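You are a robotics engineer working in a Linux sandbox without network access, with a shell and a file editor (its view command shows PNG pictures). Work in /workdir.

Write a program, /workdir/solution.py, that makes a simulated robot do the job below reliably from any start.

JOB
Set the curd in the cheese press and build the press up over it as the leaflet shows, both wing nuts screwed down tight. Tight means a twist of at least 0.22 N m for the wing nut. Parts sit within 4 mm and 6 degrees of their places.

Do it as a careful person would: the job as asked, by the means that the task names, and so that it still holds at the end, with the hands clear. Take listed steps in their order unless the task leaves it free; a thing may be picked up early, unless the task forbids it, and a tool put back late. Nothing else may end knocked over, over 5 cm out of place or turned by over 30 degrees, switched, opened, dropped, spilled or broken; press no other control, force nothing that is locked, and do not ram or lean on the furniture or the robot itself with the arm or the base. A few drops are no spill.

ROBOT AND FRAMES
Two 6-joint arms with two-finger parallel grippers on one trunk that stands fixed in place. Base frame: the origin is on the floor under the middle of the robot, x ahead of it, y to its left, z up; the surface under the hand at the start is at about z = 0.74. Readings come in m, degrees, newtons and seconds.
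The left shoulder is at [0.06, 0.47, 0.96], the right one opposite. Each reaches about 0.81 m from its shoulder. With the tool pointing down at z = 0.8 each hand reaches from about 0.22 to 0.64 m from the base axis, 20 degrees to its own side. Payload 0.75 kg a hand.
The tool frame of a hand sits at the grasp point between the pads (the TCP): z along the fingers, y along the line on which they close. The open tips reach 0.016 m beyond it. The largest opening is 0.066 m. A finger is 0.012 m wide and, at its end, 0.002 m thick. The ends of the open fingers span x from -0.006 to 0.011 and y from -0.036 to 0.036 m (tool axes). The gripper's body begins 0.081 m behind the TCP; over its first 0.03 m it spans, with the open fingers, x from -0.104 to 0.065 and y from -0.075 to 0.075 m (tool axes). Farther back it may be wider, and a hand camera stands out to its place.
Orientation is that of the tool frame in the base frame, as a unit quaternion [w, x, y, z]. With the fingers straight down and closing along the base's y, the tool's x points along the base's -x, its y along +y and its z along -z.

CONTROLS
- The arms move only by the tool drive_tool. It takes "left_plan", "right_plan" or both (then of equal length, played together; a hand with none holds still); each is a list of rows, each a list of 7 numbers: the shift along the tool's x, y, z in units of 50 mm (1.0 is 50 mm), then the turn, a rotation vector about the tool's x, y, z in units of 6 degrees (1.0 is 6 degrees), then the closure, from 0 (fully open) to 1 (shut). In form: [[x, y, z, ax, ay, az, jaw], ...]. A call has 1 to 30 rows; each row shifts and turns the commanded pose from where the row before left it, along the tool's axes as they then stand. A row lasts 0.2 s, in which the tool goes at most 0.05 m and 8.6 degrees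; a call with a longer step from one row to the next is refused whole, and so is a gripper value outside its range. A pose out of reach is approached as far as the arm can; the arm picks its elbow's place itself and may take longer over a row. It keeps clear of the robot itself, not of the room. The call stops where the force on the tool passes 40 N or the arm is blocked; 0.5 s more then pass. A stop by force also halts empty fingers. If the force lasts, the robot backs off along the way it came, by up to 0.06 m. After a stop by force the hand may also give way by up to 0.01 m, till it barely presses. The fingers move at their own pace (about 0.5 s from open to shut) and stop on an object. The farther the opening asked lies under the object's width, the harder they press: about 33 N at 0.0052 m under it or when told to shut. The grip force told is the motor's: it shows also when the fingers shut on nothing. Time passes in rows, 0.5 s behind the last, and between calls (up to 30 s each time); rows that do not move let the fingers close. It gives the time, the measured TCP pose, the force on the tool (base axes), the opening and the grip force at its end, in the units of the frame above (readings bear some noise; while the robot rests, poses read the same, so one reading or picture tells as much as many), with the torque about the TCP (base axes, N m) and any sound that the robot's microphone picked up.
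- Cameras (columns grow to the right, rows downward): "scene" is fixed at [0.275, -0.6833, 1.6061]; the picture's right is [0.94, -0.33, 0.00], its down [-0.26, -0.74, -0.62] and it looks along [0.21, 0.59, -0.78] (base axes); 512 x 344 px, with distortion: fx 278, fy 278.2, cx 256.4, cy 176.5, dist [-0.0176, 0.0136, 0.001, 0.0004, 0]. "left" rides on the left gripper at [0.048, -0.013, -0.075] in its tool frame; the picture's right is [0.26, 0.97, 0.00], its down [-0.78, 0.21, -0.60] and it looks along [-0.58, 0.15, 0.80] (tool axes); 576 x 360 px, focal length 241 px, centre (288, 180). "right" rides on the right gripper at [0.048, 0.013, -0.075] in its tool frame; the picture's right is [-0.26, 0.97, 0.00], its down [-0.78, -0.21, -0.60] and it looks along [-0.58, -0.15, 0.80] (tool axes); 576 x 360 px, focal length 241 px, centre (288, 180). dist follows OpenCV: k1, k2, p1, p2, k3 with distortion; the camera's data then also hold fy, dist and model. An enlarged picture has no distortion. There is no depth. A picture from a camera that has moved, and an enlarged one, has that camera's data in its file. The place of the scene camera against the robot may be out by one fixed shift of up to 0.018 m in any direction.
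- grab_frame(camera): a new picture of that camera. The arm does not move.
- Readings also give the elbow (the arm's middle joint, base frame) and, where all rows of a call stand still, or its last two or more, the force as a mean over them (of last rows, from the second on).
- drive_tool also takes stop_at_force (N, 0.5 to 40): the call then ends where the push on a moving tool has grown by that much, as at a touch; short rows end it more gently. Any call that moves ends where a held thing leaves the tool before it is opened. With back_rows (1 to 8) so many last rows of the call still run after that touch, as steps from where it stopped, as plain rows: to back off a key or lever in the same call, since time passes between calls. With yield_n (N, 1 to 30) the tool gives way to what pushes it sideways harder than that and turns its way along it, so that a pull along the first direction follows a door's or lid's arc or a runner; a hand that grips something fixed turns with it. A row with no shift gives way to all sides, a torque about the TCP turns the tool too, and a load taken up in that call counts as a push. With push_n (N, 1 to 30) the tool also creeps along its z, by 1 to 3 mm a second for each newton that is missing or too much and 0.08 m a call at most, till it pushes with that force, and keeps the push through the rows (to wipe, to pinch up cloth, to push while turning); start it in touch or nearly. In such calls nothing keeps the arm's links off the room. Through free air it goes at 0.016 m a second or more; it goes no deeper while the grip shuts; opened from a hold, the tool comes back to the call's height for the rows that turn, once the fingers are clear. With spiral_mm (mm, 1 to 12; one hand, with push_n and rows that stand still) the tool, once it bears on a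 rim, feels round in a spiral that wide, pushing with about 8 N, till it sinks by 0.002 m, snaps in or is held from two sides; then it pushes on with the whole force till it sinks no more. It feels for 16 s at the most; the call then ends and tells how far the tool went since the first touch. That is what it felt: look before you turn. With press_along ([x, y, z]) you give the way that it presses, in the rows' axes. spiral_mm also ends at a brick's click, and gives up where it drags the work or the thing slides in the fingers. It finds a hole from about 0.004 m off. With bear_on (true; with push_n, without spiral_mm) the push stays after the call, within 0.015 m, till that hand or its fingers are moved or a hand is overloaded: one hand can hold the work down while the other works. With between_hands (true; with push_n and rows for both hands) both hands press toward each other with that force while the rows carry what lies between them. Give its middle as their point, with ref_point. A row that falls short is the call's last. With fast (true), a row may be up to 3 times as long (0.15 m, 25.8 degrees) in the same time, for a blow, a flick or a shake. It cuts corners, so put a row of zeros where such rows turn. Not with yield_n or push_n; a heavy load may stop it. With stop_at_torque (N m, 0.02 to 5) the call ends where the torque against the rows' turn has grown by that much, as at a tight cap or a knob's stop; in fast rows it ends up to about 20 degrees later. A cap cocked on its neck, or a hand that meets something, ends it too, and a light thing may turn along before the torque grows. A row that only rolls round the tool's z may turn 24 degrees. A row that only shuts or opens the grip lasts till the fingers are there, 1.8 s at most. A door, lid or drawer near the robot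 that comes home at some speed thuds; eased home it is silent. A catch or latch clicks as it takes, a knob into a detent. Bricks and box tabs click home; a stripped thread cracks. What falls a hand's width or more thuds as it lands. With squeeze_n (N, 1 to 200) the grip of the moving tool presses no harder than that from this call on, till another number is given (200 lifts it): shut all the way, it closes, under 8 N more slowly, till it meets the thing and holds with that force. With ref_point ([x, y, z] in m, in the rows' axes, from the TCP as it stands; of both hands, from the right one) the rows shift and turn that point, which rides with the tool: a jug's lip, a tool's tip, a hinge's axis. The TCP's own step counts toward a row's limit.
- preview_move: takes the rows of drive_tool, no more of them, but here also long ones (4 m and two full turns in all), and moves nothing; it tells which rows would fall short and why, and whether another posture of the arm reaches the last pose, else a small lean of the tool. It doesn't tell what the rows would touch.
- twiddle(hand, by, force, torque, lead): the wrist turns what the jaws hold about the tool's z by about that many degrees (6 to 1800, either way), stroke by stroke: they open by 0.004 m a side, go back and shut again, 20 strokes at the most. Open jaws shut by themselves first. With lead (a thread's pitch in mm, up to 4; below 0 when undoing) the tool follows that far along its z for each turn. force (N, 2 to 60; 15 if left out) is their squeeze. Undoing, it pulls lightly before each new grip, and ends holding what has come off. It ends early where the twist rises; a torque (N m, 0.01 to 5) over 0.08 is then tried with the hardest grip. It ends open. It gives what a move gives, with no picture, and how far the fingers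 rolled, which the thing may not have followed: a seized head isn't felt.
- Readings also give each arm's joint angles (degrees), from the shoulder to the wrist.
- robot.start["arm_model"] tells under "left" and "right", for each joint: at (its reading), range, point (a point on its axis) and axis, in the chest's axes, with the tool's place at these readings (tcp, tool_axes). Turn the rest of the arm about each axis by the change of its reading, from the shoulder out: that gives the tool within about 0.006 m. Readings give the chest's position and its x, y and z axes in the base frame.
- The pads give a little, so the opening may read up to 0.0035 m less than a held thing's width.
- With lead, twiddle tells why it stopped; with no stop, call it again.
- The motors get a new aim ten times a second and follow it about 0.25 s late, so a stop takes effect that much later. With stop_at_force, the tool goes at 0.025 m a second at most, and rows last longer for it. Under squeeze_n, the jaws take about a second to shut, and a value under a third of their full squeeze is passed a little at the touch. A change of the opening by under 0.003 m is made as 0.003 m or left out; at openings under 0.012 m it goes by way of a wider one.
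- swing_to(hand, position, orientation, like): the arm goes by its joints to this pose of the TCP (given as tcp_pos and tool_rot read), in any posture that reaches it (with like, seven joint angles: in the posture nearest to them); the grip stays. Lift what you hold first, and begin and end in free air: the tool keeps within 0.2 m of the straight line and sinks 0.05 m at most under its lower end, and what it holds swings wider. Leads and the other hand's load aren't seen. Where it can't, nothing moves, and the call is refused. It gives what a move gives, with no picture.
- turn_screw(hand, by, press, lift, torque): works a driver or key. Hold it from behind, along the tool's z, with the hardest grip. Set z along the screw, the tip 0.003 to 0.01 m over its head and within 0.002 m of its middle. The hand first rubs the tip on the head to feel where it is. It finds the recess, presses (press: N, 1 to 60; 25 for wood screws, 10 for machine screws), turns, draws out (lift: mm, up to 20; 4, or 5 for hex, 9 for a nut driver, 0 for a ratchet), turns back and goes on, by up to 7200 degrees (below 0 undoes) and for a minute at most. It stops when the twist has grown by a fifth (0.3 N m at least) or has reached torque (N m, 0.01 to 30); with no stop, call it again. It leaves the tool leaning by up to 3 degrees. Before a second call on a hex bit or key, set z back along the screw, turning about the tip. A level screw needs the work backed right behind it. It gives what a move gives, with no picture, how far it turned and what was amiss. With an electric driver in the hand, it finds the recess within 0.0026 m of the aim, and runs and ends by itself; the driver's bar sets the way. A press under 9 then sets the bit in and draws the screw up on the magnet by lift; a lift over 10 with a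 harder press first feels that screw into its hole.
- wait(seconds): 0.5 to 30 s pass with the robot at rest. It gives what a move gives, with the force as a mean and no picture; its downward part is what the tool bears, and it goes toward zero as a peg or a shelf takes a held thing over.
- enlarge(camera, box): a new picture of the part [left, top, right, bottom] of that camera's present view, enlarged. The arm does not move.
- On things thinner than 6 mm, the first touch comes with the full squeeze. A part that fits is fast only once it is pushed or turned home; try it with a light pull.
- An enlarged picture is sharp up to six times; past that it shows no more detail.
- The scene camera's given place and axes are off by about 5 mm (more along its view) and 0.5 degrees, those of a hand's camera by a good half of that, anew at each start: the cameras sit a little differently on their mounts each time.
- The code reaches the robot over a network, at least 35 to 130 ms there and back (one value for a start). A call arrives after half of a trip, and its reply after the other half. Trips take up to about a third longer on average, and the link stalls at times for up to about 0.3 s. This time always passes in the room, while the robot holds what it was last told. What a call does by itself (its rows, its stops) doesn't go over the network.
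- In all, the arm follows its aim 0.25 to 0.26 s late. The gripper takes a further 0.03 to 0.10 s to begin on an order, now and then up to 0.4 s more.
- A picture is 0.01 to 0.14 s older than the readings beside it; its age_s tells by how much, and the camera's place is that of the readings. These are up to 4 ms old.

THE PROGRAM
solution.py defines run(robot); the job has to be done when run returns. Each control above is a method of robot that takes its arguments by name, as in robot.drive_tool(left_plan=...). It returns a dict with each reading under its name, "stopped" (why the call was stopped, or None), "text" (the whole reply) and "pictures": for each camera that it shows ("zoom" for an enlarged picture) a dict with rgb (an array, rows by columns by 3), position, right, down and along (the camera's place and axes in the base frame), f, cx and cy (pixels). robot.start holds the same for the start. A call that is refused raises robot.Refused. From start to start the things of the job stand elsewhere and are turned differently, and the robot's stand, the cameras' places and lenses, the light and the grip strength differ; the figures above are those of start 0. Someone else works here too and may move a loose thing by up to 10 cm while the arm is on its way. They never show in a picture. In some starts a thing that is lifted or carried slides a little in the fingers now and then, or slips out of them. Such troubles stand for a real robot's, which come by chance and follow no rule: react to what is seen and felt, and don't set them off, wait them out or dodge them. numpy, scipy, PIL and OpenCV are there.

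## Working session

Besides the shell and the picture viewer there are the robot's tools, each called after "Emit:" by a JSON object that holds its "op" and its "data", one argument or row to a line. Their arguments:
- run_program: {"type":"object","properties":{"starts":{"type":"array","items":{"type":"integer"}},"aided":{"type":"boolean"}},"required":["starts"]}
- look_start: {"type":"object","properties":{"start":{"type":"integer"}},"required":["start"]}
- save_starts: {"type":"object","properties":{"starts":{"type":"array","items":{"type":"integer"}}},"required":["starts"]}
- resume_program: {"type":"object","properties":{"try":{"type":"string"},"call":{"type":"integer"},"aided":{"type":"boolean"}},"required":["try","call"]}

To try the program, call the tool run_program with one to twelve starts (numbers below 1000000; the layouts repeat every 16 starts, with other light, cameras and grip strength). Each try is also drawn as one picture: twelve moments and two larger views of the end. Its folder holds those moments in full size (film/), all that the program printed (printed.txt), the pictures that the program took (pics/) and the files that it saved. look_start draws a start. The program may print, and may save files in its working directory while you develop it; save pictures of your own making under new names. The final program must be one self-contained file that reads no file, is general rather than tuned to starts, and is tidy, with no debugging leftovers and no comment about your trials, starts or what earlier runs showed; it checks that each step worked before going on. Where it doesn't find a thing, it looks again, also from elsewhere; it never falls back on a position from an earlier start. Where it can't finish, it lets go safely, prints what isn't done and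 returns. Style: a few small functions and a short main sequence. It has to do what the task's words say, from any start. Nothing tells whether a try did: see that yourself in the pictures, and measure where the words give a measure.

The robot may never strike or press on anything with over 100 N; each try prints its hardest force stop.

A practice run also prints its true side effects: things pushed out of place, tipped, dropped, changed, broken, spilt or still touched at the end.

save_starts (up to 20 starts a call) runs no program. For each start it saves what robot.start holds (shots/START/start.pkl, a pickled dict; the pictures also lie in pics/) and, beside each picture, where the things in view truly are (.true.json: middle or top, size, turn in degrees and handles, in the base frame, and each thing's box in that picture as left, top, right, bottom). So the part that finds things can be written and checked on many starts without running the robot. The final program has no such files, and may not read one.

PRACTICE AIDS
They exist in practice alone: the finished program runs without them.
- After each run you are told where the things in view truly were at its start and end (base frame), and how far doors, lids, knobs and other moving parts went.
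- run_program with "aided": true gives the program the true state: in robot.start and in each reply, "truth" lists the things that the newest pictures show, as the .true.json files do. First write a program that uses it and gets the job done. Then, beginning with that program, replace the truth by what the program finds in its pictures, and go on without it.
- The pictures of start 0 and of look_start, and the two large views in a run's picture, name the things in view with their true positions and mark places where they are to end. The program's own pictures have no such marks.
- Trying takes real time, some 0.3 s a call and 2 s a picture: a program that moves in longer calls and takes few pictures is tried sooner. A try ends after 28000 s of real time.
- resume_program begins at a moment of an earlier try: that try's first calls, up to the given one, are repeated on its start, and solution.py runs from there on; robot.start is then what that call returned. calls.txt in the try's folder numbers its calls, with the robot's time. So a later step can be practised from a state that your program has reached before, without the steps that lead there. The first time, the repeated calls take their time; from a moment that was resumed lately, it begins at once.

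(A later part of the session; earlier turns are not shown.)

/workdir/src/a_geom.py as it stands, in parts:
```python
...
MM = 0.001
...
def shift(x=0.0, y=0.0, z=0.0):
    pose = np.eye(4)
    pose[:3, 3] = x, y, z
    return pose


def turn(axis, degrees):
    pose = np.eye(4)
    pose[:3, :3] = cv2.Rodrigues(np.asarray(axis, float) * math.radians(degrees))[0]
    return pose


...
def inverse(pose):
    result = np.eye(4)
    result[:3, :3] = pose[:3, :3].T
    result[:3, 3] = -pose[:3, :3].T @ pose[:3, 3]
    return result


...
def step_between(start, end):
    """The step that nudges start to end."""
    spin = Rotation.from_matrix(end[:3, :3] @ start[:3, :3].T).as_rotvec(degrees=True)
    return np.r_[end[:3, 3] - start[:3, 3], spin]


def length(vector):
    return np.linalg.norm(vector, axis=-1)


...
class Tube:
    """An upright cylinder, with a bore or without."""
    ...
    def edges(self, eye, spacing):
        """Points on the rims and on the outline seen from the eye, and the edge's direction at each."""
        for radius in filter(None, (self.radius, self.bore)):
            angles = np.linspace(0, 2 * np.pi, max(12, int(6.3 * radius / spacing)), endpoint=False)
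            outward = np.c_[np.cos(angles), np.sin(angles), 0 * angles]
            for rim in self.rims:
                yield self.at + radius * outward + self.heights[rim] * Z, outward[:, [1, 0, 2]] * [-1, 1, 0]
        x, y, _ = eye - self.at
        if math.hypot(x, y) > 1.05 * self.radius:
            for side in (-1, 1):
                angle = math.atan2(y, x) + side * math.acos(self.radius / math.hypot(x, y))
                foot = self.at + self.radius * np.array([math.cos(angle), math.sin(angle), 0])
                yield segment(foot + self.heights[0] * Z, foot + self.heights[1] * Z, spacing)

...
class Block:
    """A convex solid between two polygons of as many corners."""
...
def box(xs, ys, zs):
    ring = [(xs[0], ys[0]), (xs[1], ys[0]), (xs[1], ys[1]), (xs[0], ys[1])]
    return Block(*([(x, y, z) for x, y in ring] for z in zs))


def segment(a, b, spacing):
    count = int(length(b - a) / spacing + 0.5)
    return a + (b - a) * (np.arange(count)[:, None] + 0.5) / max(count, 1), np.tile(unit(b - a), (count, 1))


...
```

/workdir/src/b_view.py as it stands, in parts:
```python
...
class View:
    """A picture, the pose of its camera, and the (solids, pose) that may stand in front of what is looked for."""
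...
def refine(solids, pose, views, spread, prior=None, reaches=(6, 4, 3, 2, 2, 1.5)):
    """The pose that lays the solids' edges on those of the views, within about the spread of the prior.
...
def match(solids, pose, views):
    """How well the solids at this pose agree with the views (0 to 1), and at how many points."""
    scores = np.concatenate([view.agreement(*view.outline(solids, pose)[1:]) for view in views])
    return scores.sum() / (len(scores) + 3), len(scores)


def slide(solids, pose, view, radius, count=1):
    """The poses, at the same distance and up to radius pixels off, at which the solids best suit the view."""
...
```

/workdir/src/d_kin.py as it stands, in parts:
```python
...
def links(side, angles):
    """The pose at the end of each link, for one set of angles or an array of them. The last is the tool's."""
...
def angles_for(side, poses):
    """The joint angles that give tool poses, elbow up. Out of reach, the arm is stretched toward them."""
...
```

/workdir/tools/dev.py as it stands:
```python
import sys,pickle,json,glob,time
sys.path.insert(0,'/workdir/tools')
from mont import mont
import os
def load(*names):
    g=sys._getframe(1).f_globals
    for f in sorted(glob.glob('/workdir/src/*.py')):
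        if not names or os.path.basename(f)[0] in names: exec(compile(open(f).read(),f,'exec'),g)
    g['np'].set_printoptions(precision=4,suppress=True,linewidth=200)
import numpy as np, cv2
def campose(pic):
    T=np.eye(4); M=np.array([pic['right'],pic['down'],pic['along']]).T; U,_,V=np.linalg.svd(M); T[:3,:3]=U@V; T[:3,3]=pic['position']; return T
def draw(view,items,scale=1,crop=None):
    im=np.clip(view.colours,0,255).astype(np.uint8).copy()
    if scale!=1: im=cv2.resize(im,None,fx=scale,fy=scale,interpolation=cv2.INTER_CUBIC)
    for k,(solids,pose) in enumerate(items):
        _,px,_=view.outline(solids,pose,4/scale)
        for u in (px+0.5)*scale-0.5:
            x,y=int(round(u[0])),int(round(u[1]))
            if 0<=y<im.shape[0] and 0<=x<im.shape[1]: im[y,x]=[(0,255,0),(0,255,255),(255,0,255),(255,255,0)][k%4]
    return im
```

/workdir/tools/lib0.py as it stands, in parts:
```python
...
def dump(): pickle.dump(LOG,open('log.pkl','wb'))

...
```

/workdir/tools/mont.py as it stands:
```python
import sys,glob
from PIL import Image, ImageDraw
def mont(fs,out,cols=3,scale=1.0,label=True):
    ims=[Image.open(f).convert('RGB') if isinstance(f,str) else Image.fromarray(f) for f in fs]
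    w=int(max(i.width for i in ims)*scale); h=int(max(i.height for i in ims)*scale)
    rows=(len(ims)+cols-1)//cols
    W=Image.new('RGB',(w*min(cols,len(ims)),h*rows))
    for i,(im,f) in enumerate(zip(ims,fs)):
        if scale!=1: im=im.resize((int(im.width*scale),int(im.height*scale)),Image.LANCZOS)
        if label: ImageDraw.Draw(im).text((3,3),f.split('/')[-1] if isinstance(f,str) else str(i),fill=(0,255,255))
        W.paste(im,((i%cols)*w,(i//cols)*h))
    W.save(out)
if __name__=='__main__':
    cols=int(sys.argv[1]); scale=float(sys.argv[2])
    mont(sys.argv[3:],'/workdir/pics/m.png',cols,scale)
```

```bash
cd /workdir; cat > tools/t2.py <<'E'
from dev import *
load('a','c','d')
np.set_printoptions(precision=1)
L=pickle.load(open(sys.argv[1]+'/log.pkl','rb'))
for e in L:
  o=e['tag'][:8].ljust(9)
  for s in ('right','left'):
    d=e[s]; A=links(s,d['aim'])[-1]; B=links(s,d['q'])[-1]; Rz_=turn(Z,-d['q'][0])[:3,:3]; st=step_between(A,B)
    o+='%s %s F%s | '%(str(Rz_@st[:3]*1e3).ljust(17),str(Rz_@st[3:]).ljust(17),str(Rz_@d['F']).ljust(19))
  if e['tag']!='stair' or len(sys.argv)>2: print(o)
E
python3 tools/t2.py runs/011_start5 all
```

```text
go       [ 0.6  3.3 -7.1]  [0.  1.  0.1]     F[ 1.5  0.7 -3.6]    | [-0.3 -2.8 -9.5]  [ 0.   1.1 -0.1]  F[ 1.3 -0.8 -3.7]    | 
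go       [-1.  -3.1  0.8]  [-0.2  0.1  0.1]  F[-13.7  -0.8  -5. ] | [-1.6 -1.9  1.5]  [-0.1  0.2  0.1]  F[-13.2  -0.6  -4.8] | 
stair    [-0.9 -3.   0.9]  [-0.2  0.1  0.1]  F[-13.1  -2.3  -4.6] | [-1.3 -2.2  1.5]  [-0.3  0.   0.1]  F[-9.6 -0.8 -3.3]    | 
stair    [ 0.3 -3.5  3.6]  [-0.1 -0.6  0.1]  F[-2.6 -0.9  0.7]    | [ 0.3 -3.2  3.8]  [-0.5 -0.6 -0. ]  F[0.9 0.2 2.3]       | 
stair    [ 0.4 -3.5  3.3]  [-0.  -0.4 -0.2]  F[-2.2 -1.2  0.9]    | [-0.7 -3.7  3.3]  [-0.4 -0.2 -0.2]  F[-9.7 -1.2 -3.1]    | 
stair    [ 0.9 -3.7  4.7]  [-0.2 -0.7 -0.2]  F[ 2.2 -0.4  3.3]    | [-0.1 -3.2  4.9]  [-0.6 -0.5 -0.2]  F[-5.8 -0.2 -1.5]    | 
stair    [ 0.9 -3.3  4.1]  [-0.1 -0.6 -0. ]  F[-1.  -0.9  0.8]    | [-0.3 -3.4  4. ]  [-0.4 -0.5 -0.1]  F[-8.1 -0.3 -2.4]    | 
stair    [ 0.3 -4.   3.4]  [ 0.  -0.3 -0.2]  F[-7.6 -1.3 -1.9]    | [ 0.1 -2.9  5.1]  [-0.6 -0.6  0.1]  F[-5.2 -0.4  0.4]    | 
stair    [ 1.6 -3.4  5. ]  [-0.2 -0.8 -0.2]  F[-0.4 -1.2  2.3]    | [ 1.  -3.9  4.5]  [-0.3 -0.8  0. ]  F[-1.1 -0.9  2.2]    | 
stair    [ 0.8 -3.4  4.3]  [-0.3 -0.7 -0.2]  F[ 2.3 -0.1  3.4]    | [ 0.9 -3.4  4.4]  [-0.4 -0.7  0.1]  F[-1.7 -1.   0.7]    | 
stair    [-0.1 -0.5  0.8]  [-0.   0.1 -0.2]  F[-0.8 -0.1  0.3]    | [-0.8 -0.8  0.7]  [-0.3  0.2  0.2]  F[-8.2  0.2 -2.6]    | 
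stair    [-0.1  1.5 -1.9]  [-0.1  0.6 -0.1]  F[-5.3  0.  -2.5]    | [-1.1  2.  -1.7]  [-0.2  0.6  0.1]  F[-9.4  0.7 -4.1]    | 
stair    [ 0.2  3.4 -3.2]  [-0.1  0.8 -0.1]  F[-6.8  0.5 -3.2]    | [-0.6  2.4 -3.7]  [-0.   0.9  0.1]  F[-6.5  0.3 -3.9]    | 
stair    [-0.1  3.3 -5.6]  [0.1 1.1 0. ]     F[-5.9  0.6 -4.2]    | [-0.4  3.  -3.9]  [-0.2  1.1  0.2]  F[-6.5  0.  -4.2]    | 
stair    [ 1.4  3.  -8.9]  [0.  1.3 0.1]     F[ 4.4  1.6 -1.3]    | [ 0.8  3.6 -7.2]  [-0.4  1.1  0.2]  F[ 5.5  0.5 -0.5]    | 
stair    [  0.9   2.3 -11.3] [0.3 1.6 0.1]     F[ 6.5  0.1 -1.1]    | [ 0.7  2.6 -9.8]  [-0.2  1.5  0. ]  F[ 5.9  0.9 -1.3]    | 
stair    [  1.3   3.1 -10.7] [0.2 1.6 0.4]     F[9.4 1.1 1.2]       | [  0.7   3.5 -10.4] [-0.1  1.3  0. ]  F[ 6.3  2.  -0.8]    | 
stair    [  1.2   3.8 -10.9] [0.1 1.5 0.1]     F[ 6.1  0.4 -1.7]    | [  0.6   3.6 -10.6] [-0.2  1.6  0.1]  F[ 4.8  1.2 -2.1]    | 
stair    [  1.4   3.6 -11.4] [-0.   1.8  0.2]  F[ 4.2  0.5 -2.1]    | [ 1.2  3.4 -9.2]  [-0.1  1.3  0.2]  F[10.3  0.9  1.9]    | 
stair    [  1.1   2.9 -10.3] [-0.1  1.5  0.2]  F[ 6.9  0.3 -1.1]    | [  0.1   3.7 -11.3] [-0.2  2.   0.4]  F[ 2.6  0.3 -3.8]    | 
stair    [  0.5   3.4 -12. ] [0.1 1.9 0.2]     F[ 1.7  1.2 -3.2]    | [  1.1   3.4 -11. ] [-0.3  1.8  0.1]  F[ 2.4  0.5 -3.7]    | 
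stair    [  1.2   3.3 -10. ] [0.3 1.7 0.1]     F[ 8.1  1.1 -0.2]    | [ 1.1  3.6 -9.9]  [-0.2  1.5  0.1]  F[ 9.   0.5 -0.1]    | 
stair    [ 1.4  3.1 -9.6]  [0.3 1.5 0.3]     F[ 5.7  1.3 -0.3]    | [ 1.2  3.5 -9.7]  [-0.2  1.4  0.1]  F[8.5 0.8 0.5]       | 
stair    [ 2.5  0.3 -5.8]  [0.1 0.7 0.1]     F[11.9  0.1  3.4]    | [ 1.8  0.4 -5.1]  [-0.4  0.6  0.1]  F[9.3 0.2 1.3]       | 
stair    [ 1.4 -2.9 -6. ]  [-0.2  0.8 -0.1]  F[ 1.8 -0.6 -1.7]    | [ 1.5 -2.  -3.5]  [-0.4  0.3  0. ]  F[11.3 -0.8  3.6]    | 
stair    [ 0.6 -3.9 -2.6]  [ 0.   0.6 -0.2]  F[-0.5 -0.4 -1.4]    | [ 1.2 -3.3 -0.8]  [-0.6 -0.   0. ]  F[9.3 0.3 4.1]       | 
stair    [ 0.5 -3.9  1.1]  [-0.1  0.2 -0.4]  F[-4.9 -1.1 -2.1]    | [ 1.1 -3.6  1.5]  [-0.3 -0.4 -0.1]  F[ 7.9 -0.3  3.9]    | 
stair    [ 1.1 -3.2  2.7]  [-0.1 -0.4 -0.1]  F[ 5.2 -0.1  3.8]    | [ 0.6 -2.9  3.6]  [-0.6 -0.6 -0.1]  F[ 1.3 -0.5  1.5]    | 
stair    [ 0.9 -3.2  4. ]  [-0.2 -0.6 -0.2]  F[ 3.2 -1.3  3.4]    | [-0.8 -3.3  3.2]  [-0.3 -0.4 -0.2]  F[-8.1 -0.6 -2.3]    | 
rest     [ 0.9 -3.2  3.9]  [-0.2 -0.6 -0.2]  F[ 3.1 -0.8  2.8]    | [-1.4 -3.   2.8]  [-0.4 -0.2 -0.2]  F[-11.   -0.2  -4.2] | 
rest     [ 0.8 -3.   3.7]  [-0.2 -0.6 -0.2]  F[ 2.3 -0.5  4.5]    | [-1.4 -2.9  2.8]  [-0.4 -0.2 -0.2]  F[-11.1  -1.1  -3.9] | 
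off      [ 1.4 -2.5  5.9]  [-0. -1. -0.]     F[0.3 0.2 2.7]       | [-0.3 -2.6  3.9]  [-0.3 -0.3  0.1]  F[-6.6 -1.3 -1.8]    | 
dither14 [-0.  -0.4 -1.4]  [ 0.   0.6 -0.1]  F[-10.1  -0.4  -4.2] | [ 0.8 -0.1 -0.7]  [-0.3  0.2 -0.1]  F[-2.4 -0.3 -2.1]    | 
off      [  0.9   4.1 -11.3] [0.1 1.7 0.1]     F[ 3.5  0.8 -3.1]    | [ 0.4  2.6 -9.8]  [-0.1  1.6  0. ]  F[ 0.5  0.8 -3.6]    | 
dither14 [ 1.5  0.6 -1.6]  [ 0.   0.4 -0.1]  F[ 1.3  0.3 -1. ]    | [ 1.3 -0.1 -3.1]  [-0.4  0.1  0.1]  F[12.5 -0.3  3.6]    | 
off      [ 0.9 -2.2  4.7]  [-0.1 -0.4 -0.3]  F[-7.3 -0.3  0.2]    | [ 0.2 -3.1  6.4]  [-0.4 -0.8 -0. ]  F[-2.4 -0.4  1.7]    | 
dither28 [ 1.5  0.7 -4.9]  [0.1 0.7 0.2]     F[7.4 1.  2.5]       | [ 1.2  0.2 -1.5]  [-0.4  0.1  0.2]  F[9.9 0.  3.8]       | 
off      [  0.9   3.2 -10.9] [ 0.1  1.7 -0.2]  F[ 3.9  1.2 -2.9]    | [ -0.1   1.8 -10.1] [-0.1  1.5 -0.2]  F[ 1.2  1.3 -3.6]    | 
dither28 [ 1.4  0.4 -2.3]  [ 0.1  0.3 -0.1]  F[1.6 0.1 0.2]       | [ 0.9  0.1 -0.1]  [-0.3  0.  -0. ]  F[3.4 0.2 0.9]       | 
off      [ 1.  -2.7  5. ]  [-0.1 -0.7 -0.1]  F[-1.9  0.8  1.1]    | [ 1.6 -2.4  6.5]  [-0.6 -1.  -0. ]  F[-0.2 -0.9  2.7]    | 
dither9  [ 1.3  1.2 -1.2]  [-0.1  0.2  0.1]  F[1.5 0.8 0.4]       | [ 1.6  0.7 -1.3]  [-0.4 -0.   0.1]  F[ 7.2 -0.   3.7]    | 
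off      [ 1.4  2.3 -9.8]  [ 0.1  1.6 -0.2]  F[ 5.7  0.8 -1.5]    | [ 1.8  1.8 -7.6]  [-0.1  0.9  0. ]  F[14.5  1.4  4.3]    | 
dither9  [ 0.6  0.9 -1.8]  [ 0.   0.4 -0.1]  F[-8.4 -0.3 -4.3]    | [ 1.2  0.1 -1.6]  [-0.4  0.1  0.1]  F[-1.8  0.1 -1.3]    | 
go       [ 1.5  2.8 -2.1]  [ 0.4  0.6 -0.1]  F[7.6 1.2 3.1]       | [ 2.1 -1.6 -2. ]  [-0.7  0.4  0.2]  F[10.  -0.7  1.7]    | 
go       [2.2 2.4 5.2]     [ 0.4 -0.5 -0.2]  F[1.  0.2 3. ]       | [ 1.5 -1.6  4.6]  [-0.8 -0.8  0.3]  F[0.4 0.3 3.6]       | 
stair    [2.  2.5 4.7]     [ 0.4 -0.5 -0.2]  F[0.3 0.3 3.5]       | [ 1.2 -1.7  3.5]  [-0.8 -0.8  0.3]  F[ 0.7 -0.8  4.2]    | 
stair    [2.8 0.4 4.2]     [ 0.2 -0.9 -0.1]  F[-0.1 -1.6  0.9]    | [ 1.5 -4.   3.2]  [-1.  -0.5  0. ]  F[-1.2 -1.3  1.9]    | 
stair    [ 2.7 -0.7  4.5]  [ 0.4 -0.9 -0.1]  F[ 0.2 -0.8  2.6]    | [ 2.  -4.2  3.4]  [-0.9 -0.9 -0.1]  F[0.4 0.1 3.4]       | 
stair    [2.6 0.1 4.7]     [ 0.3 -1.   0.3]  F[ 0.3 -1.9  2.2]    | [ 2.7 -4.3  3.2]  [-1.  -0.8  0.2]  F[-0.2 -1.   2.5]    | 
stair    [ 2.7 -0.1  4.3]  [ 0.3 -1.  -0.1]  F[ 1.  -0.7  2.4]    | [ 2.3 -4.7  3.7]  [-0.8 -0.8 -0.1]  F[ 0.  -0.8  2.5]    | 
stair    [2.5 0.2 4.4]     [ 0.5 -1.  -0.1]  F[ 0.3 -0.4  2.5]    | [ 2.4 -4.9  3.4]  [-1.  -0.7  0.2]  F[-0.2 -0.9  2.3]    | 
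stair    [3.  0.1 4.6]     [ 0.6 -0.9 -0.2]  F[-0.  -0.7  2.8]    | [ 2.5 -5.2  3.6]  [-0.8 -0.9 -0.1]  F[-0.5 -0.6  2.7]    | 
stair    [2.7 0.2 4.4]     [ 0.6 -0.9 -0.2]  F[ 0.8 -1.   3.2]    | [ 2.  -4.4  3.5]  [-0.8 -0.8 -0. ]  F[1.5 0.  2.7]       | 
stair    [-0.6  1.8  1.3]  [ 0.4 -0.  -0.4]  F[ 0.2 -0.5  0.9]    | [-0.8 -2.5  0.9]  [-0.8 -0.2 -0. ]  F[-2.3 -0.5  0.4]    | 
stair    [-1.1  3.4 -1.2]  [ 0.6  0.1 -0.4]  F[1.4 1.1 0. ]       | [-3.  -1.3 -1.4]  [-0.8  0.6 -0. ]  F[-5.3  0.6 -1.1]    | 
stair    [-2.8  5.1 -3.2]  [ 0.7  0.7 -0.1]  F[ 0.4  0.6 -3. ]    | [-3.3 -0.2 -3.6]  [-0.6  0.7 -0.1]  F[ 2.2  0.9 -2.1]    | 
stair    [-3.7  5.1 -4.7]  [0.5 1.1 0. ]     F[-1.3  0.8 -3.3]    | [-4.   0.3 -5.2]  [-0.8  1.   0. ]  F[-1.3  0.8 -3.5]    | 
stair    [-3.6  5.5 -5.6]  [0.4 1.2 0. ]     F[ 0.4  1.  -3.3]    | [-3.8 -0.5 -5.9]  [-0.5  1.3 -0.1]  F[ 0.4  0.8 -3.4]    | 
stair    [-3.2  4.7 -5.9]  [ 0.6  1.4 -0. ]  F[ 1.3  1.  -4.3]    | [-3.7  0.2 -6.7]  [-0.9  1.4  0.1]  F[ 0.1  0.  -3.3]    | 
stair    [-2.8  4.7 -5. ]  [ 0.7  1.  -0. ]  F[ 3.   0.7 -3.8]    | [-3.6 -0.3 -6.5]  [-0.6  1.3 -0. ]  F[ 0.7  1.  -5.2]    | 
stair    [-2.6  4.3 -5.4]  [ 0.6  0.8 -0. ]  F[ 2.9  0.9 -4.4]    | [-4.2 -0.  -6.4]  [-0.6  1.3 -0.3]  F[ 1.2  0.6 -4.6]    | 
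stair    [-3.8  5.3 -6.5]  [ 0.8  1.2 -0.1]  F[ 0.   1.8 -4.5]    | [-4.2 -0.2 -6.8]  [-0.6  1.3 -0.2]  F[ 0.   1.6 -3.7]    | 
stair    [-3.6  4.7 -6.4]  [ 0.7  1.1 -0.3]  F[ 1.2  1.9 -4.6]    | [-3.6 -0.  -7. ]  [-0.7  1.4  0.1]  F[-0.1 -0.7 -3.5]    | 
stair    [-3.4  5.1 -6.2]  [0.8 1.3 0.2]     F[ 1.   2.  -3.8]    | [-3.9  0.2 -7.3]  [-0.7  1.4 -0.1]  F[-0.8  0.5 -4. ]    | 
stair    [-2.8  5.  -6.5]  [0.8 1.4 0.2]     F[-0.   1.4 -4.6]    | [-3.7  0.8 -6.8]  [-0.7  1.3  0. ]  F[ 3.1 -0.2 -4.7]    | 
stair    [-2.7  4.9 -6.2]  [0.8 1.4 0.2]     F[-0.3  0.5 -4.5]    | [-2.5 -0.7 -5.7]  [-0.8  0.8  0. ]  F[ 3.2  0.6 -3.4]    | 
stair    [ 0.8  3.1 -2.8]  [0.5 0.3 0.2]     F[ 3.8 -0.3 -2.3]    | [ 0.2 -2.6 -2.7]  [-0.8  0.1  0. ]  F[ 5.7  0.5 -1.5]    | 
stair    [ 1.6  1.  -0.4]  [ 0.3  0.1 -0.1]  F[ 4.9 -0.3  0.1]    | [ 1.4 -3.8 -0. ]  [-0.8 -0.2  0.1]  F[3.3 0.1 0.6]       | 
stair    [ 2.1 -0.6  1.2]  [ 0.4 -0.3 -0.2]  F[ 3.2 -1.   1. ]    | [ 1.4 -3.   1. ]  [-0.9 -0.4 -0. ]  F[ 3.9  0.3 -0.1]    | 
stair    [ 2.9 -0.3  3. ]  [ 0.5 -0.7 -0.1]  F[ 2.6 -0.8  1.5]    | [ 2.  -3.9  3.6]  [-1.  -0.7 -0. ]  F[-0.5 -0.9  2.1]    | 
stair    [ 3.  -0.4  4.1]  [ 0.5 -0.8 -0.1]  F[ 0.7 -1.4  2.5]    | [ 1.7 -4.2  3.4]  [-0.8 -0.8 -0. ]  F[-1.  -0.9  1. ]    | 
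stair    [ 3.  -0.5  4.2]  [ 0.6 -0.9 -0.1]  F[ 0.7 -1.3  2.4]    | [ 2.8 -3.6  3.8]  [-0.9 -0.9 -0.1]  F[ 0.7 -0.5  2.3]    | 
rest     [ 2.7 -0.3  4. ]  [ 0.5 -0.8 -0.1]  F[ 0.1 -0.3  2.4]    | [ 2.5 -2.9  3.6]  [-0.7 -0.8 -0.2]  F[0.9 0.2 2. ]       | 
rest     [ 2.6 -0.3  3.9]  [ 0.5 -0.8 -0. ]  F[ 0.6 -1.   2.1]    | [ 2.4 -2.8  3.5]  [-0.7 -0.8 -0.2]  F[-0.1  0.3  2.7]    | 
off      [3.1 0.  3.9]     [ 0.4 -0.9 -0. ]  F[-0.8 -1.5  1.9]    | [ 3.  -4.2  3.9]  [-1.  -1.1  0.4]  F[ 0.9 -1.7  2.9]    | 
dither14 [-1.   2.7 -1.4]  [ 0.5  0.2 -0. ]  F[-0.5  0.5 -0.9]    | [-0.9 -2.6 -0.6]  [-0.8  0.2  0. ]  F[-1.4 -0.9 -0.8]    | 
off      [-4.5  4.1 -6.4]  [0.5 1.1 0. ]     F[ 0.9  0.2 -4.4]    | [-4.  -1.1 -6.4]  [-0.8  1.3 -0.1]  F[-0.1  0.4 -5.1]    | 
dither14 [ 0.2  1.9 -0.4]  [0.5 0.1 0. ]     F[ 2.6 -0.1 -0.8]    | [-1.7 -2.4 -1.5]  [-1.   0.   0.1]  F[ 0.   0.3 -1. ]    | 
off      [2.2 0.3 4. ]     [ 0.4 -0.8 -0. ]  F[ 0.7 -0.8  2.2]    | [ 2.3 -4.   3.9]  [-0.9 -0.8  0. ]  F[ 1.1 -1.   3. ]    | 
dither28 [-0.7  2.1 -1.4]  [ 0.5  0.3 -0.1]  F[ 1.2  0.5 -1.1]    | [-0.1 -1.8 -1.2]  [-0.8 -0.   0.2]  F[ 3.9  1.  -0.5]    | 
off      [-4.   4.3 -6.3]  [ 0.7  1.2 -0.1]  F[ 1.2  0.7 -3. ]    | [-3.8 -0.1 -6. ]  [-0.7  1.2 -0.1]  F[ 1.9  0.6 -3.8]    | 
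dither28 [0.2 3.1 0.3]     [ 0.5 -0.2  0.1]  F[4.  0.3 1.3]       | [-1.7 -1.7 -0.2]  [-0.7  0.3  0.2]  F[-3.7  0.9 -1.5]    | 
off      [2.3 0.3 3.7]     [ 0.5 -0.7 -0. ]  F[-0.3 -0.6  1.9]    | [ 2.2 -5.1  4.2]  [-0.7 -0.9  0.2]  F[-0.  -0.9  2.4]    | 
dither9  [-1.1  2.6 -1.2]  [ 0.5  0.3 -0.1]  F[ 0.3 -0.2 -0.7]    | [-0.9 -2.3 -1.3]  [-0.7  0.3  0. ]  F[ 3.3  0.2 -1.3]    | 
off      [-4.   4.  -5.3]  [0.6 1.3 0. ]     F[ 1.1  0.1 -3.9]    | [-4.5 -0.5 -6.5]  [-0.7  1.4 -0. ]  F[ 0.1  0.6 -4.1]    | 
dither9  [-1.2  2.7 -1.7]  [0.6 0.3 0. ]     F[ 1.6  0.3 -1.1]    | [-1.5 -2.3 -0.8]  [-0.8  0.1 -0. ]  F[-2.6 -0.3 -0.8]    | 
```

```bash
cd /workdir
python3 - <<'E'
import re
p='/workdir/src/a_geom.py'; s=open(p).read()
s=s.replace("angles = np.linspace(0, 2 * np.pi, max(12, int(6.3 * radius / spacing)), endpoint=False)","angles = np.linspace(0, 2 * np.pi, int(np.clip(6.3 * radius / spacing, 16, 72)), endpoint=False)")
s=s.replace("count = int(length(b - a) / spacing + 0.5)","count = min(int(length(b - a) / spacing + 0.5), 24)")
open(p,'w').write(s)
E
cat tools/g5.py; sed -n 1,200p src/c_parts.py | head -5
```

```text
from gfit import *
load('c')
from g3 import mount
print(camera_mount('left'),mount('left'))
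truth={9:(0.358,-0.091,-97),5:(0.424,0.018,-88),10:(0.364,0,-111)}
out=[];ims=[]
for st,(x,y,a) in truth.items():
    T0=shift(x,y,0.74)@turn(Z,a)
    for e in pickle.load(open(f'/workdir/runs/007_start{st}/log.pkl','rb')):
        if e['tag']!='w': continue
        cam=campose(e['pic']); tool=cam@inverse(mount(e['side']))
        v=View(e['pic'],cam,[(fingers(0)+knuckles(0),tool,0.004)])
        c=[]
        for yaw in (-4,-2,0,2,4):
          for dz in (-.012,0,.012):
            c+=slide(BASE,shift(0,0,dz)@T0@turn(Z,yaw),v,22,2)
        c.sort(key=lambda x:-x[0]); r=[]
        for sc,T in c[:5]:
            T,K=refine(BASE,T,[v],[.02]*3+[4]*3,T0,reaches=(7,6,5,4,3,2,2,1.5))
            r.append((match(BASE,T,[v])[0],T,K))
        sc,T,K=max(r,key=lambda x:x[0])
        print(st,e['side'][0],np.round([x[0] for x in r],2),(step_between(T0,T)*[1e3,1e3,1e3,1,1,1]).round(1),(np.sqrt(np.diag(np.linalg.inv(K)))*[1e3,1e3,1e3,1,1,1]).round(2)) if st==9 else None
        out.append(dict(st=st,side=e['side'],T0=T0,T=T,K=K,sc=sc,cam=cam,**{k:e[k] for k in('p','R','q','F','cp','cR')},Tq=e['T']))
print(np.round([o['sc'] for o in out],2))
pickle.dump(out,open('/workdir/pics/cal.pkl','wb'))


# ---------------------------------------------------------------- the parts and the hand (mm; a part's origin is at its foot)

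ROD_X, ROD_TOP, PLATE = 96, 230, 22
```

```bash
cd /workdir; cat > src/c_parts.py <<'E'


# ---------------------------------------------------------------- the parts and the hand (mm; a part's origin is at its foot)

ROD_X, ROD_TOP, PLATE_TOP = 96, 230, 22
PLATE = [box((-130, 130), (-85, 85), (0, PLATE_TOP)),
         *(Tube(6.9, PLATE_TOP, PLATE_TOP + 7, at=(x, 0), rims=(1,)) for x in (-ROD_X, ROD_X)),
         *(Tube(4, PLATE_TOP, PLATE_TOP + 6.5, at=at) for at in itertools.product((-53.4, 53.4), repeat=2))]
RODS = [[Tube(4, PLATE_TOP + 7, ROD_TOP - 23, at=(x, 0), rims=(1,)), Tube(4, ROD_TOP - 23, ROD_TOP - 1, at=(x, 0), rims=(1,)),
         Tube(3, ROD_TOP - 1, ROD_TOP, at=(x, 0), rims=(1,))] for x in (-ROD_X, ROD_X)]
BASE = PLATE + RODS[0] + RODS[1]
WING = [(7.6, 1.4), (13.1, 3.1), (20.5, 11.8), (20.4, 19.3), (14.1, 20.3), (7.6, 11)]
SHAPES = {
    "dish": [Tube(70, 0, 23, 66.3), Tube(52, 3, 7.5, 49.5, rims=(1,))],
    "hoop": [Tube(49, 0, 75, 45.2), Tube(45, 1, 47, rims=(1,))],
    "follower": [Tube(44.5, 0, 12), Tube(10, 12, 30), Tube(8, 30, 32, rims=(1,))],
    "block": [Tube(21.6, 0, 45, 10.3)],
    "bar": [box((-118, 118), (-17, 17), (0, 18)), *(Tube(4.8, 18, 18.05, at=(x, 0), rims=(1,)) for x in (-ROD_X, ROD_X))],
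    "spring": [Tube(9, 0, 40, 5.7)],
    "washer": [Tube(13, 0, 3, 4.3)],
    "nut": [Tube(8.3, 0, 11, 4.2), *(Block(*([(side * x, y, z) for x, z in WING] for y in (-1.5, 1.5))) for side in (-1, 1))]}


def fingers(opening):
    """The fingers' tapered ends, in the tool frame."""
    tip = [(-1.3, 0, 16), (8.7, 0, 16), (8.7, 1.5, 16), (-1.3, 1.5, 16)]
    root = [(-21.5, 5.4, -45), (20.5, 6.3, -45), (21.1, 27.9, -45), (-21.5, 27.9, -45)]
    return [Block(*([(x, side * (opening / MM / 2 + y), z) for x, y, z in ring] for ring in (tip, root))) for side in (-1, 1)]


def knuckles(opening):
    """The fingers' thick rear parts."""
    return [box((-25, 32), sorted(side * (opening / MM / 2 + y) for y in (6, 27)), (-70, -44)) for side in (-1, 1)]


def camera_mount(side):
    """The hand camera's pose in the tool frame as it is built, before it is measured."""
    sign = 1 if side == "left" else -1
    return shift(0.0484, -0.0129 * sign, -0.074) @ turn(Z, 90 - 14.84 * sign) @ turn(X, -36.64)
E
cat > tools/g5.py <<'E'
from gfit import *
load('c')
truth={9:(0.358,-0.091,-97),5:(0.424,0.018,-88),10:(0.364,0,-111)}
out=[];ims=[]
t0=time.time()
for st,(x,y,a) in truth.items():
    T0=shift(x,y,0.74)@turn(Z,a)
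    for e in pickle.load(open(f'/workdir/runs/007_start{st}/log.pkl','rb')):
        if e['tag']!='w': continue
        cam=campose(e['pic']); tool=cam@inverse(camera_mount(e['side']))
        v=View(e['pic'],cam,[(fingers(0)+knuckles(0),tool,0.004)])
        c=[]
        for yaw in (-4,-2,0,2,4):
          for dz in (-.012,0,.012):
            c+=slide(PLATE,shift(0,0,dz)@T0@turn(Z,yaw),v,22,2)
        c.sort(key=lambda x:-x[0]); r=[]
        for sc,T in c[:4]:
            T,K=refine(PLATE,T,[v],[.02]*3+[4]*3,T0,reaches=(6,4,3,2,2))
            s1=match(PLATE,T,[v])[0]
            T,K=refine(BASE,T,[v],[.02]*3+[4]*3,T0,reaches=(6,5,4,3,2,2,1.5))
            r.append((match(BASE,T,[v])[0],T,K,s1))
        sc,T,K,s1=max(r,key=lambda x:x[0])
        out.append(dict(st=st,side=e['side'],T0=T0,T=T,K=K,sc=sc,s1=s1,cam=cam,**{k:e[k] for k in('p','R','q','F','cp','cR')},Tq=e['T']))
        ims.append((sc,draw(v,[(BASE,T)],1.5)))
print(np.round([o['sc'] for o in out],2),time.time()-t0)
pickle.dump(out,open('/workdir/pics/cal.pkl','wb'))
mont([i for s,i in sorted(ims,key=lambda a:a[0])[:6]],'/workdir/pics/m.png',2)
E
python3 tools/g5.py; python3 tools/g6.py | grep -A1 "^\['" | grep -v "^   *[0-9]"; python3 tools/g6.py | tail -8
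```

```text
[0.57 0.62 0.66 0.78 0.63 0.63 0.72 0.6  0.65 0.67 0.66 0.75 0.76 0.66 0.71 0.72 0.59 0.64 0.59 0.65 0.66 0.66 0.68 0.65 0.66 0.64 0.73 0.7  0.57 0.77 0.61 0.76 0.59 0.61 0.81 0.75 0.65 0.7  0.68
 0.61 0.71 0.64 0.69 0.83 0.77 0.69 0.59 0.72 0.7  0.69 0.75 0.76 0.81 0.8  0.7  0.76 0.64 0.72 0.73 0.57 0.64 0.68 0.58 0.62 0.72 0.76 0.72 0.65 0.7  0.68 0.62 0.62 0.68 0.6  0.63 0.87 0.75 0.61
 0.69 0.76 0.72 0.8  0.69 0.67] 47.21507477760315
['base', 'mount', 'off']
--
['base', 'mount', 'off', 'grav']
   median abs [0.31 0.39 0.75 0.17 0.14 0.08] rms [0.5  0.65 1.44 0.34 0.46 0.13]
['base', 'mount', 'off', 'gsign']
   median abs [0.36 0.33 0.77 0.19 0.22 0.07] rms [0.59 0.68 1.47 0.33 0.48 0.12]
['base', 'mount', 'off', 'lag']
--
['base', 'mount', 'off', 'root']
   median abs [0.33 0.36 0.65 0.18 0.21 0.07] rms [0.44 0.65 1.4  0.32 0.46 0.12]
['base', 'mount', 'off', 'gain', 'gain2']
   median abs [0.31 0.35 0.77 0.17 0.18 0.08] rms [0.48 0.7  1.43 0.33 0.46 0.14]
['base', 'mount', 'off', 'grav', 'gsign', 'lag']
['base', 'mount', 'off', 'grav', 'gsign', 'lag']
   9 r 13 16.3 [ 0.6  1.6 -5.6 -0.  -0.3 -0. ] [ 0.9  0.1 -0.1 -1.7 -0.3 -2.8] [-0.  -0.1  0.4 -0.  -0.3] [ 0.  -0.  -0.   0.1 -0.3] [-0.1  0.1  0.1 -0.1  0.   0.1]
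   9 l 14 25.2 [ 4.   1.2 -5.6  0.1  0.1 -0.1] [ 0.  -0.8  0.6 -1.6 -0.7 -2.7] [ 0.1 -0.2  1.1  1.   0.5] [-0.  0.  0. -0. -0.] [-0. -0.  0. -0.  0.  0.]
   5 r 13 22.0 [-2.9  0.7 -2.7  0.   0.2 -0.1] [-0.2 -0.7  0.3  0.9 -1.  -4. ] [ 0.1  0.1  0.6  0.5 -0.1] [-0.   0.   0.  -0.1 -0.1] [ 0.   0.  -0.   0.   0.   0.1]
   5 l 14 19.9 [ 7.2  0.4 -2.6 -0.2  0.2 -0. ] [ 0.1  0.5 -0.1  0.4  0.7 -3. ] [-0.  -0.1  0.1  0.7 -0. ] [ 0. -0.  0.  0.  0.] [-0.1 -0.  -0.1 -0.1 -0.1 -0.2]
   10 r 12 38.4 [ 8.2  3.9 -4.4  0.1 -0.5 -0. ] [-0.1 -0.9  0.8  3.3 -2.7 -0.2] [ 0.  -0.   1.1 -0.6  0.1] [-0.1  0.  -0.  -0.1 -0.1] [-0.1  0.   0.1  0.2  0.1 -0. ]
   10 l 14 24.0 [ 0.1  2.   2.3 -0.1  0.1 -0. ] [-1.5  0.4 -1.2  3.7  0.   0.1] [ 0.   0.1  0.4  0.7 -0.2] [ 0.  -0.1  0.   0.  -0.1] [ 0.  -0.1 -0.   0.  -0.   0. ]
   median abs [0.24 0.37 0.71 0.18 0.16 0.07] rms [0.41 0.64 1.45 0.34 0.45 0.12]
```

View /workdir/pics/m.png

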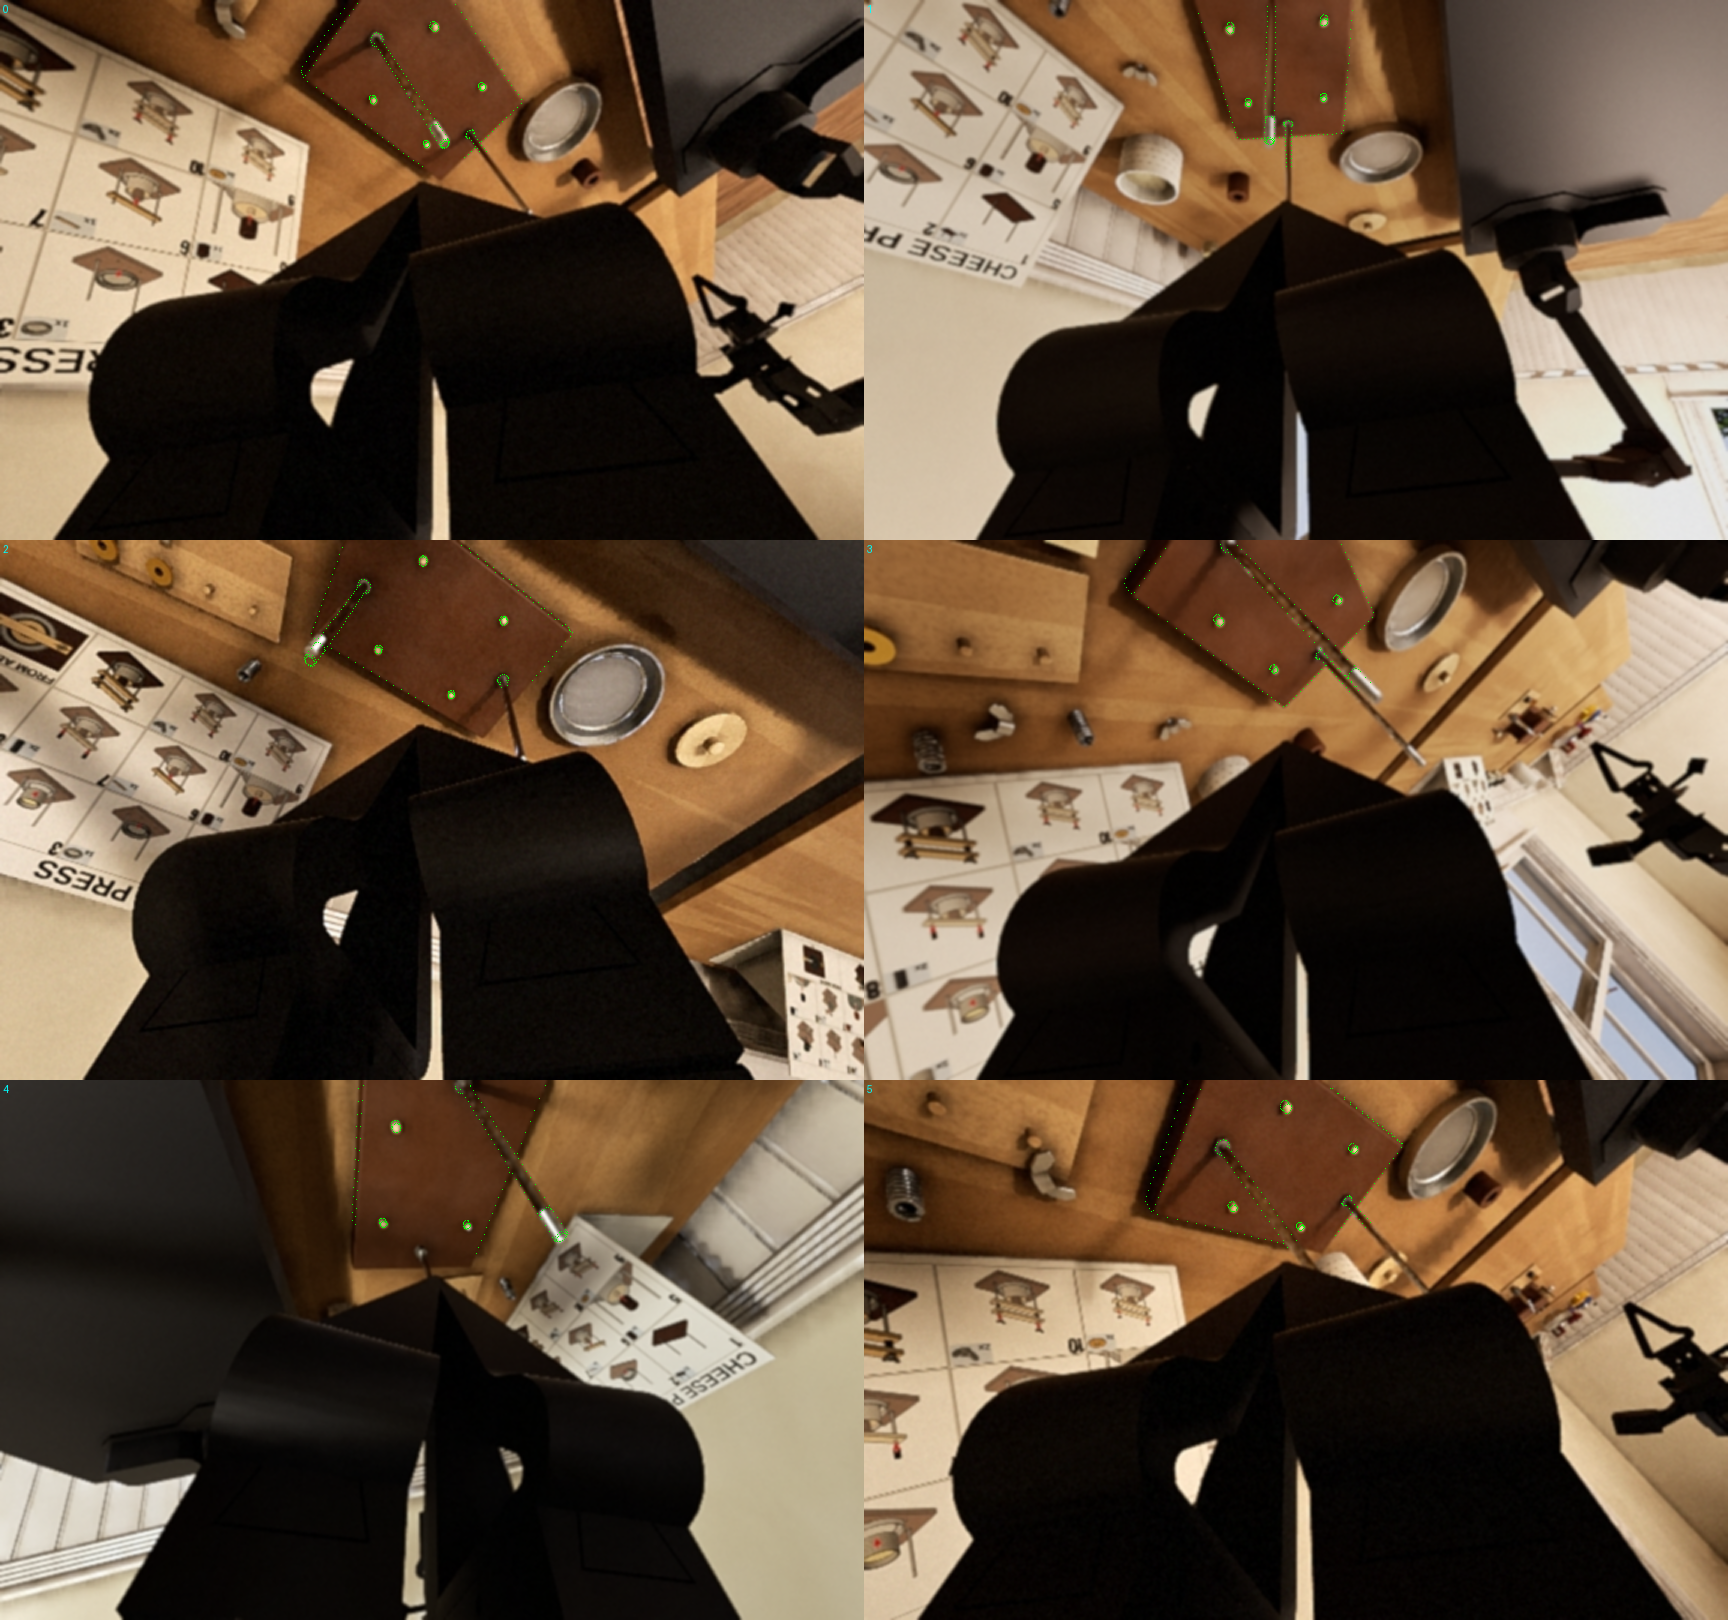

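```bash
cd /workdir; ls src tools runs
python3 tools/mont.py 2 1.2 runs/009_start2/pics/*001*  runs/006_start0/pics/*right*.png 2>/dev/null; ls runs/006_start0/pics | head -30
```

```text
runs:
002_start0
003_start11
004_start11
005_start0
006_start0
007_start10
007_start5
007_start9
008_start3
009_start12
009_start2
009_start23
009_start5
010_start0
010_start5
011_start5

src:
a_geom.py
b_view.py
c_parts.py
d_kin.py

tools:
dev.py
e1.py
e2.py
e3.py
e4.py
e5.py
g1.py
g10.py
g11.py
g2.py
g3.py
g4.py
g5.py
g6.py
g7.py
g8.py
g9.py
gfit.py
lib0.py
mont.py
t1.py
t2.py
x1.py
000_left.json
000_left.png
000_right.json
000_right.png
000_scene.json
000_scene.png
003_right.json
003_right.png
006_right.json
006_right.png
009_right.json
009_right.png
011_right.json
011_right.png
013_right.json
013_right.png
016_right.json
016_right.png
018_right.json
018_right.png
021_right.json
021_right.png
023_right.json
023_right.png
```

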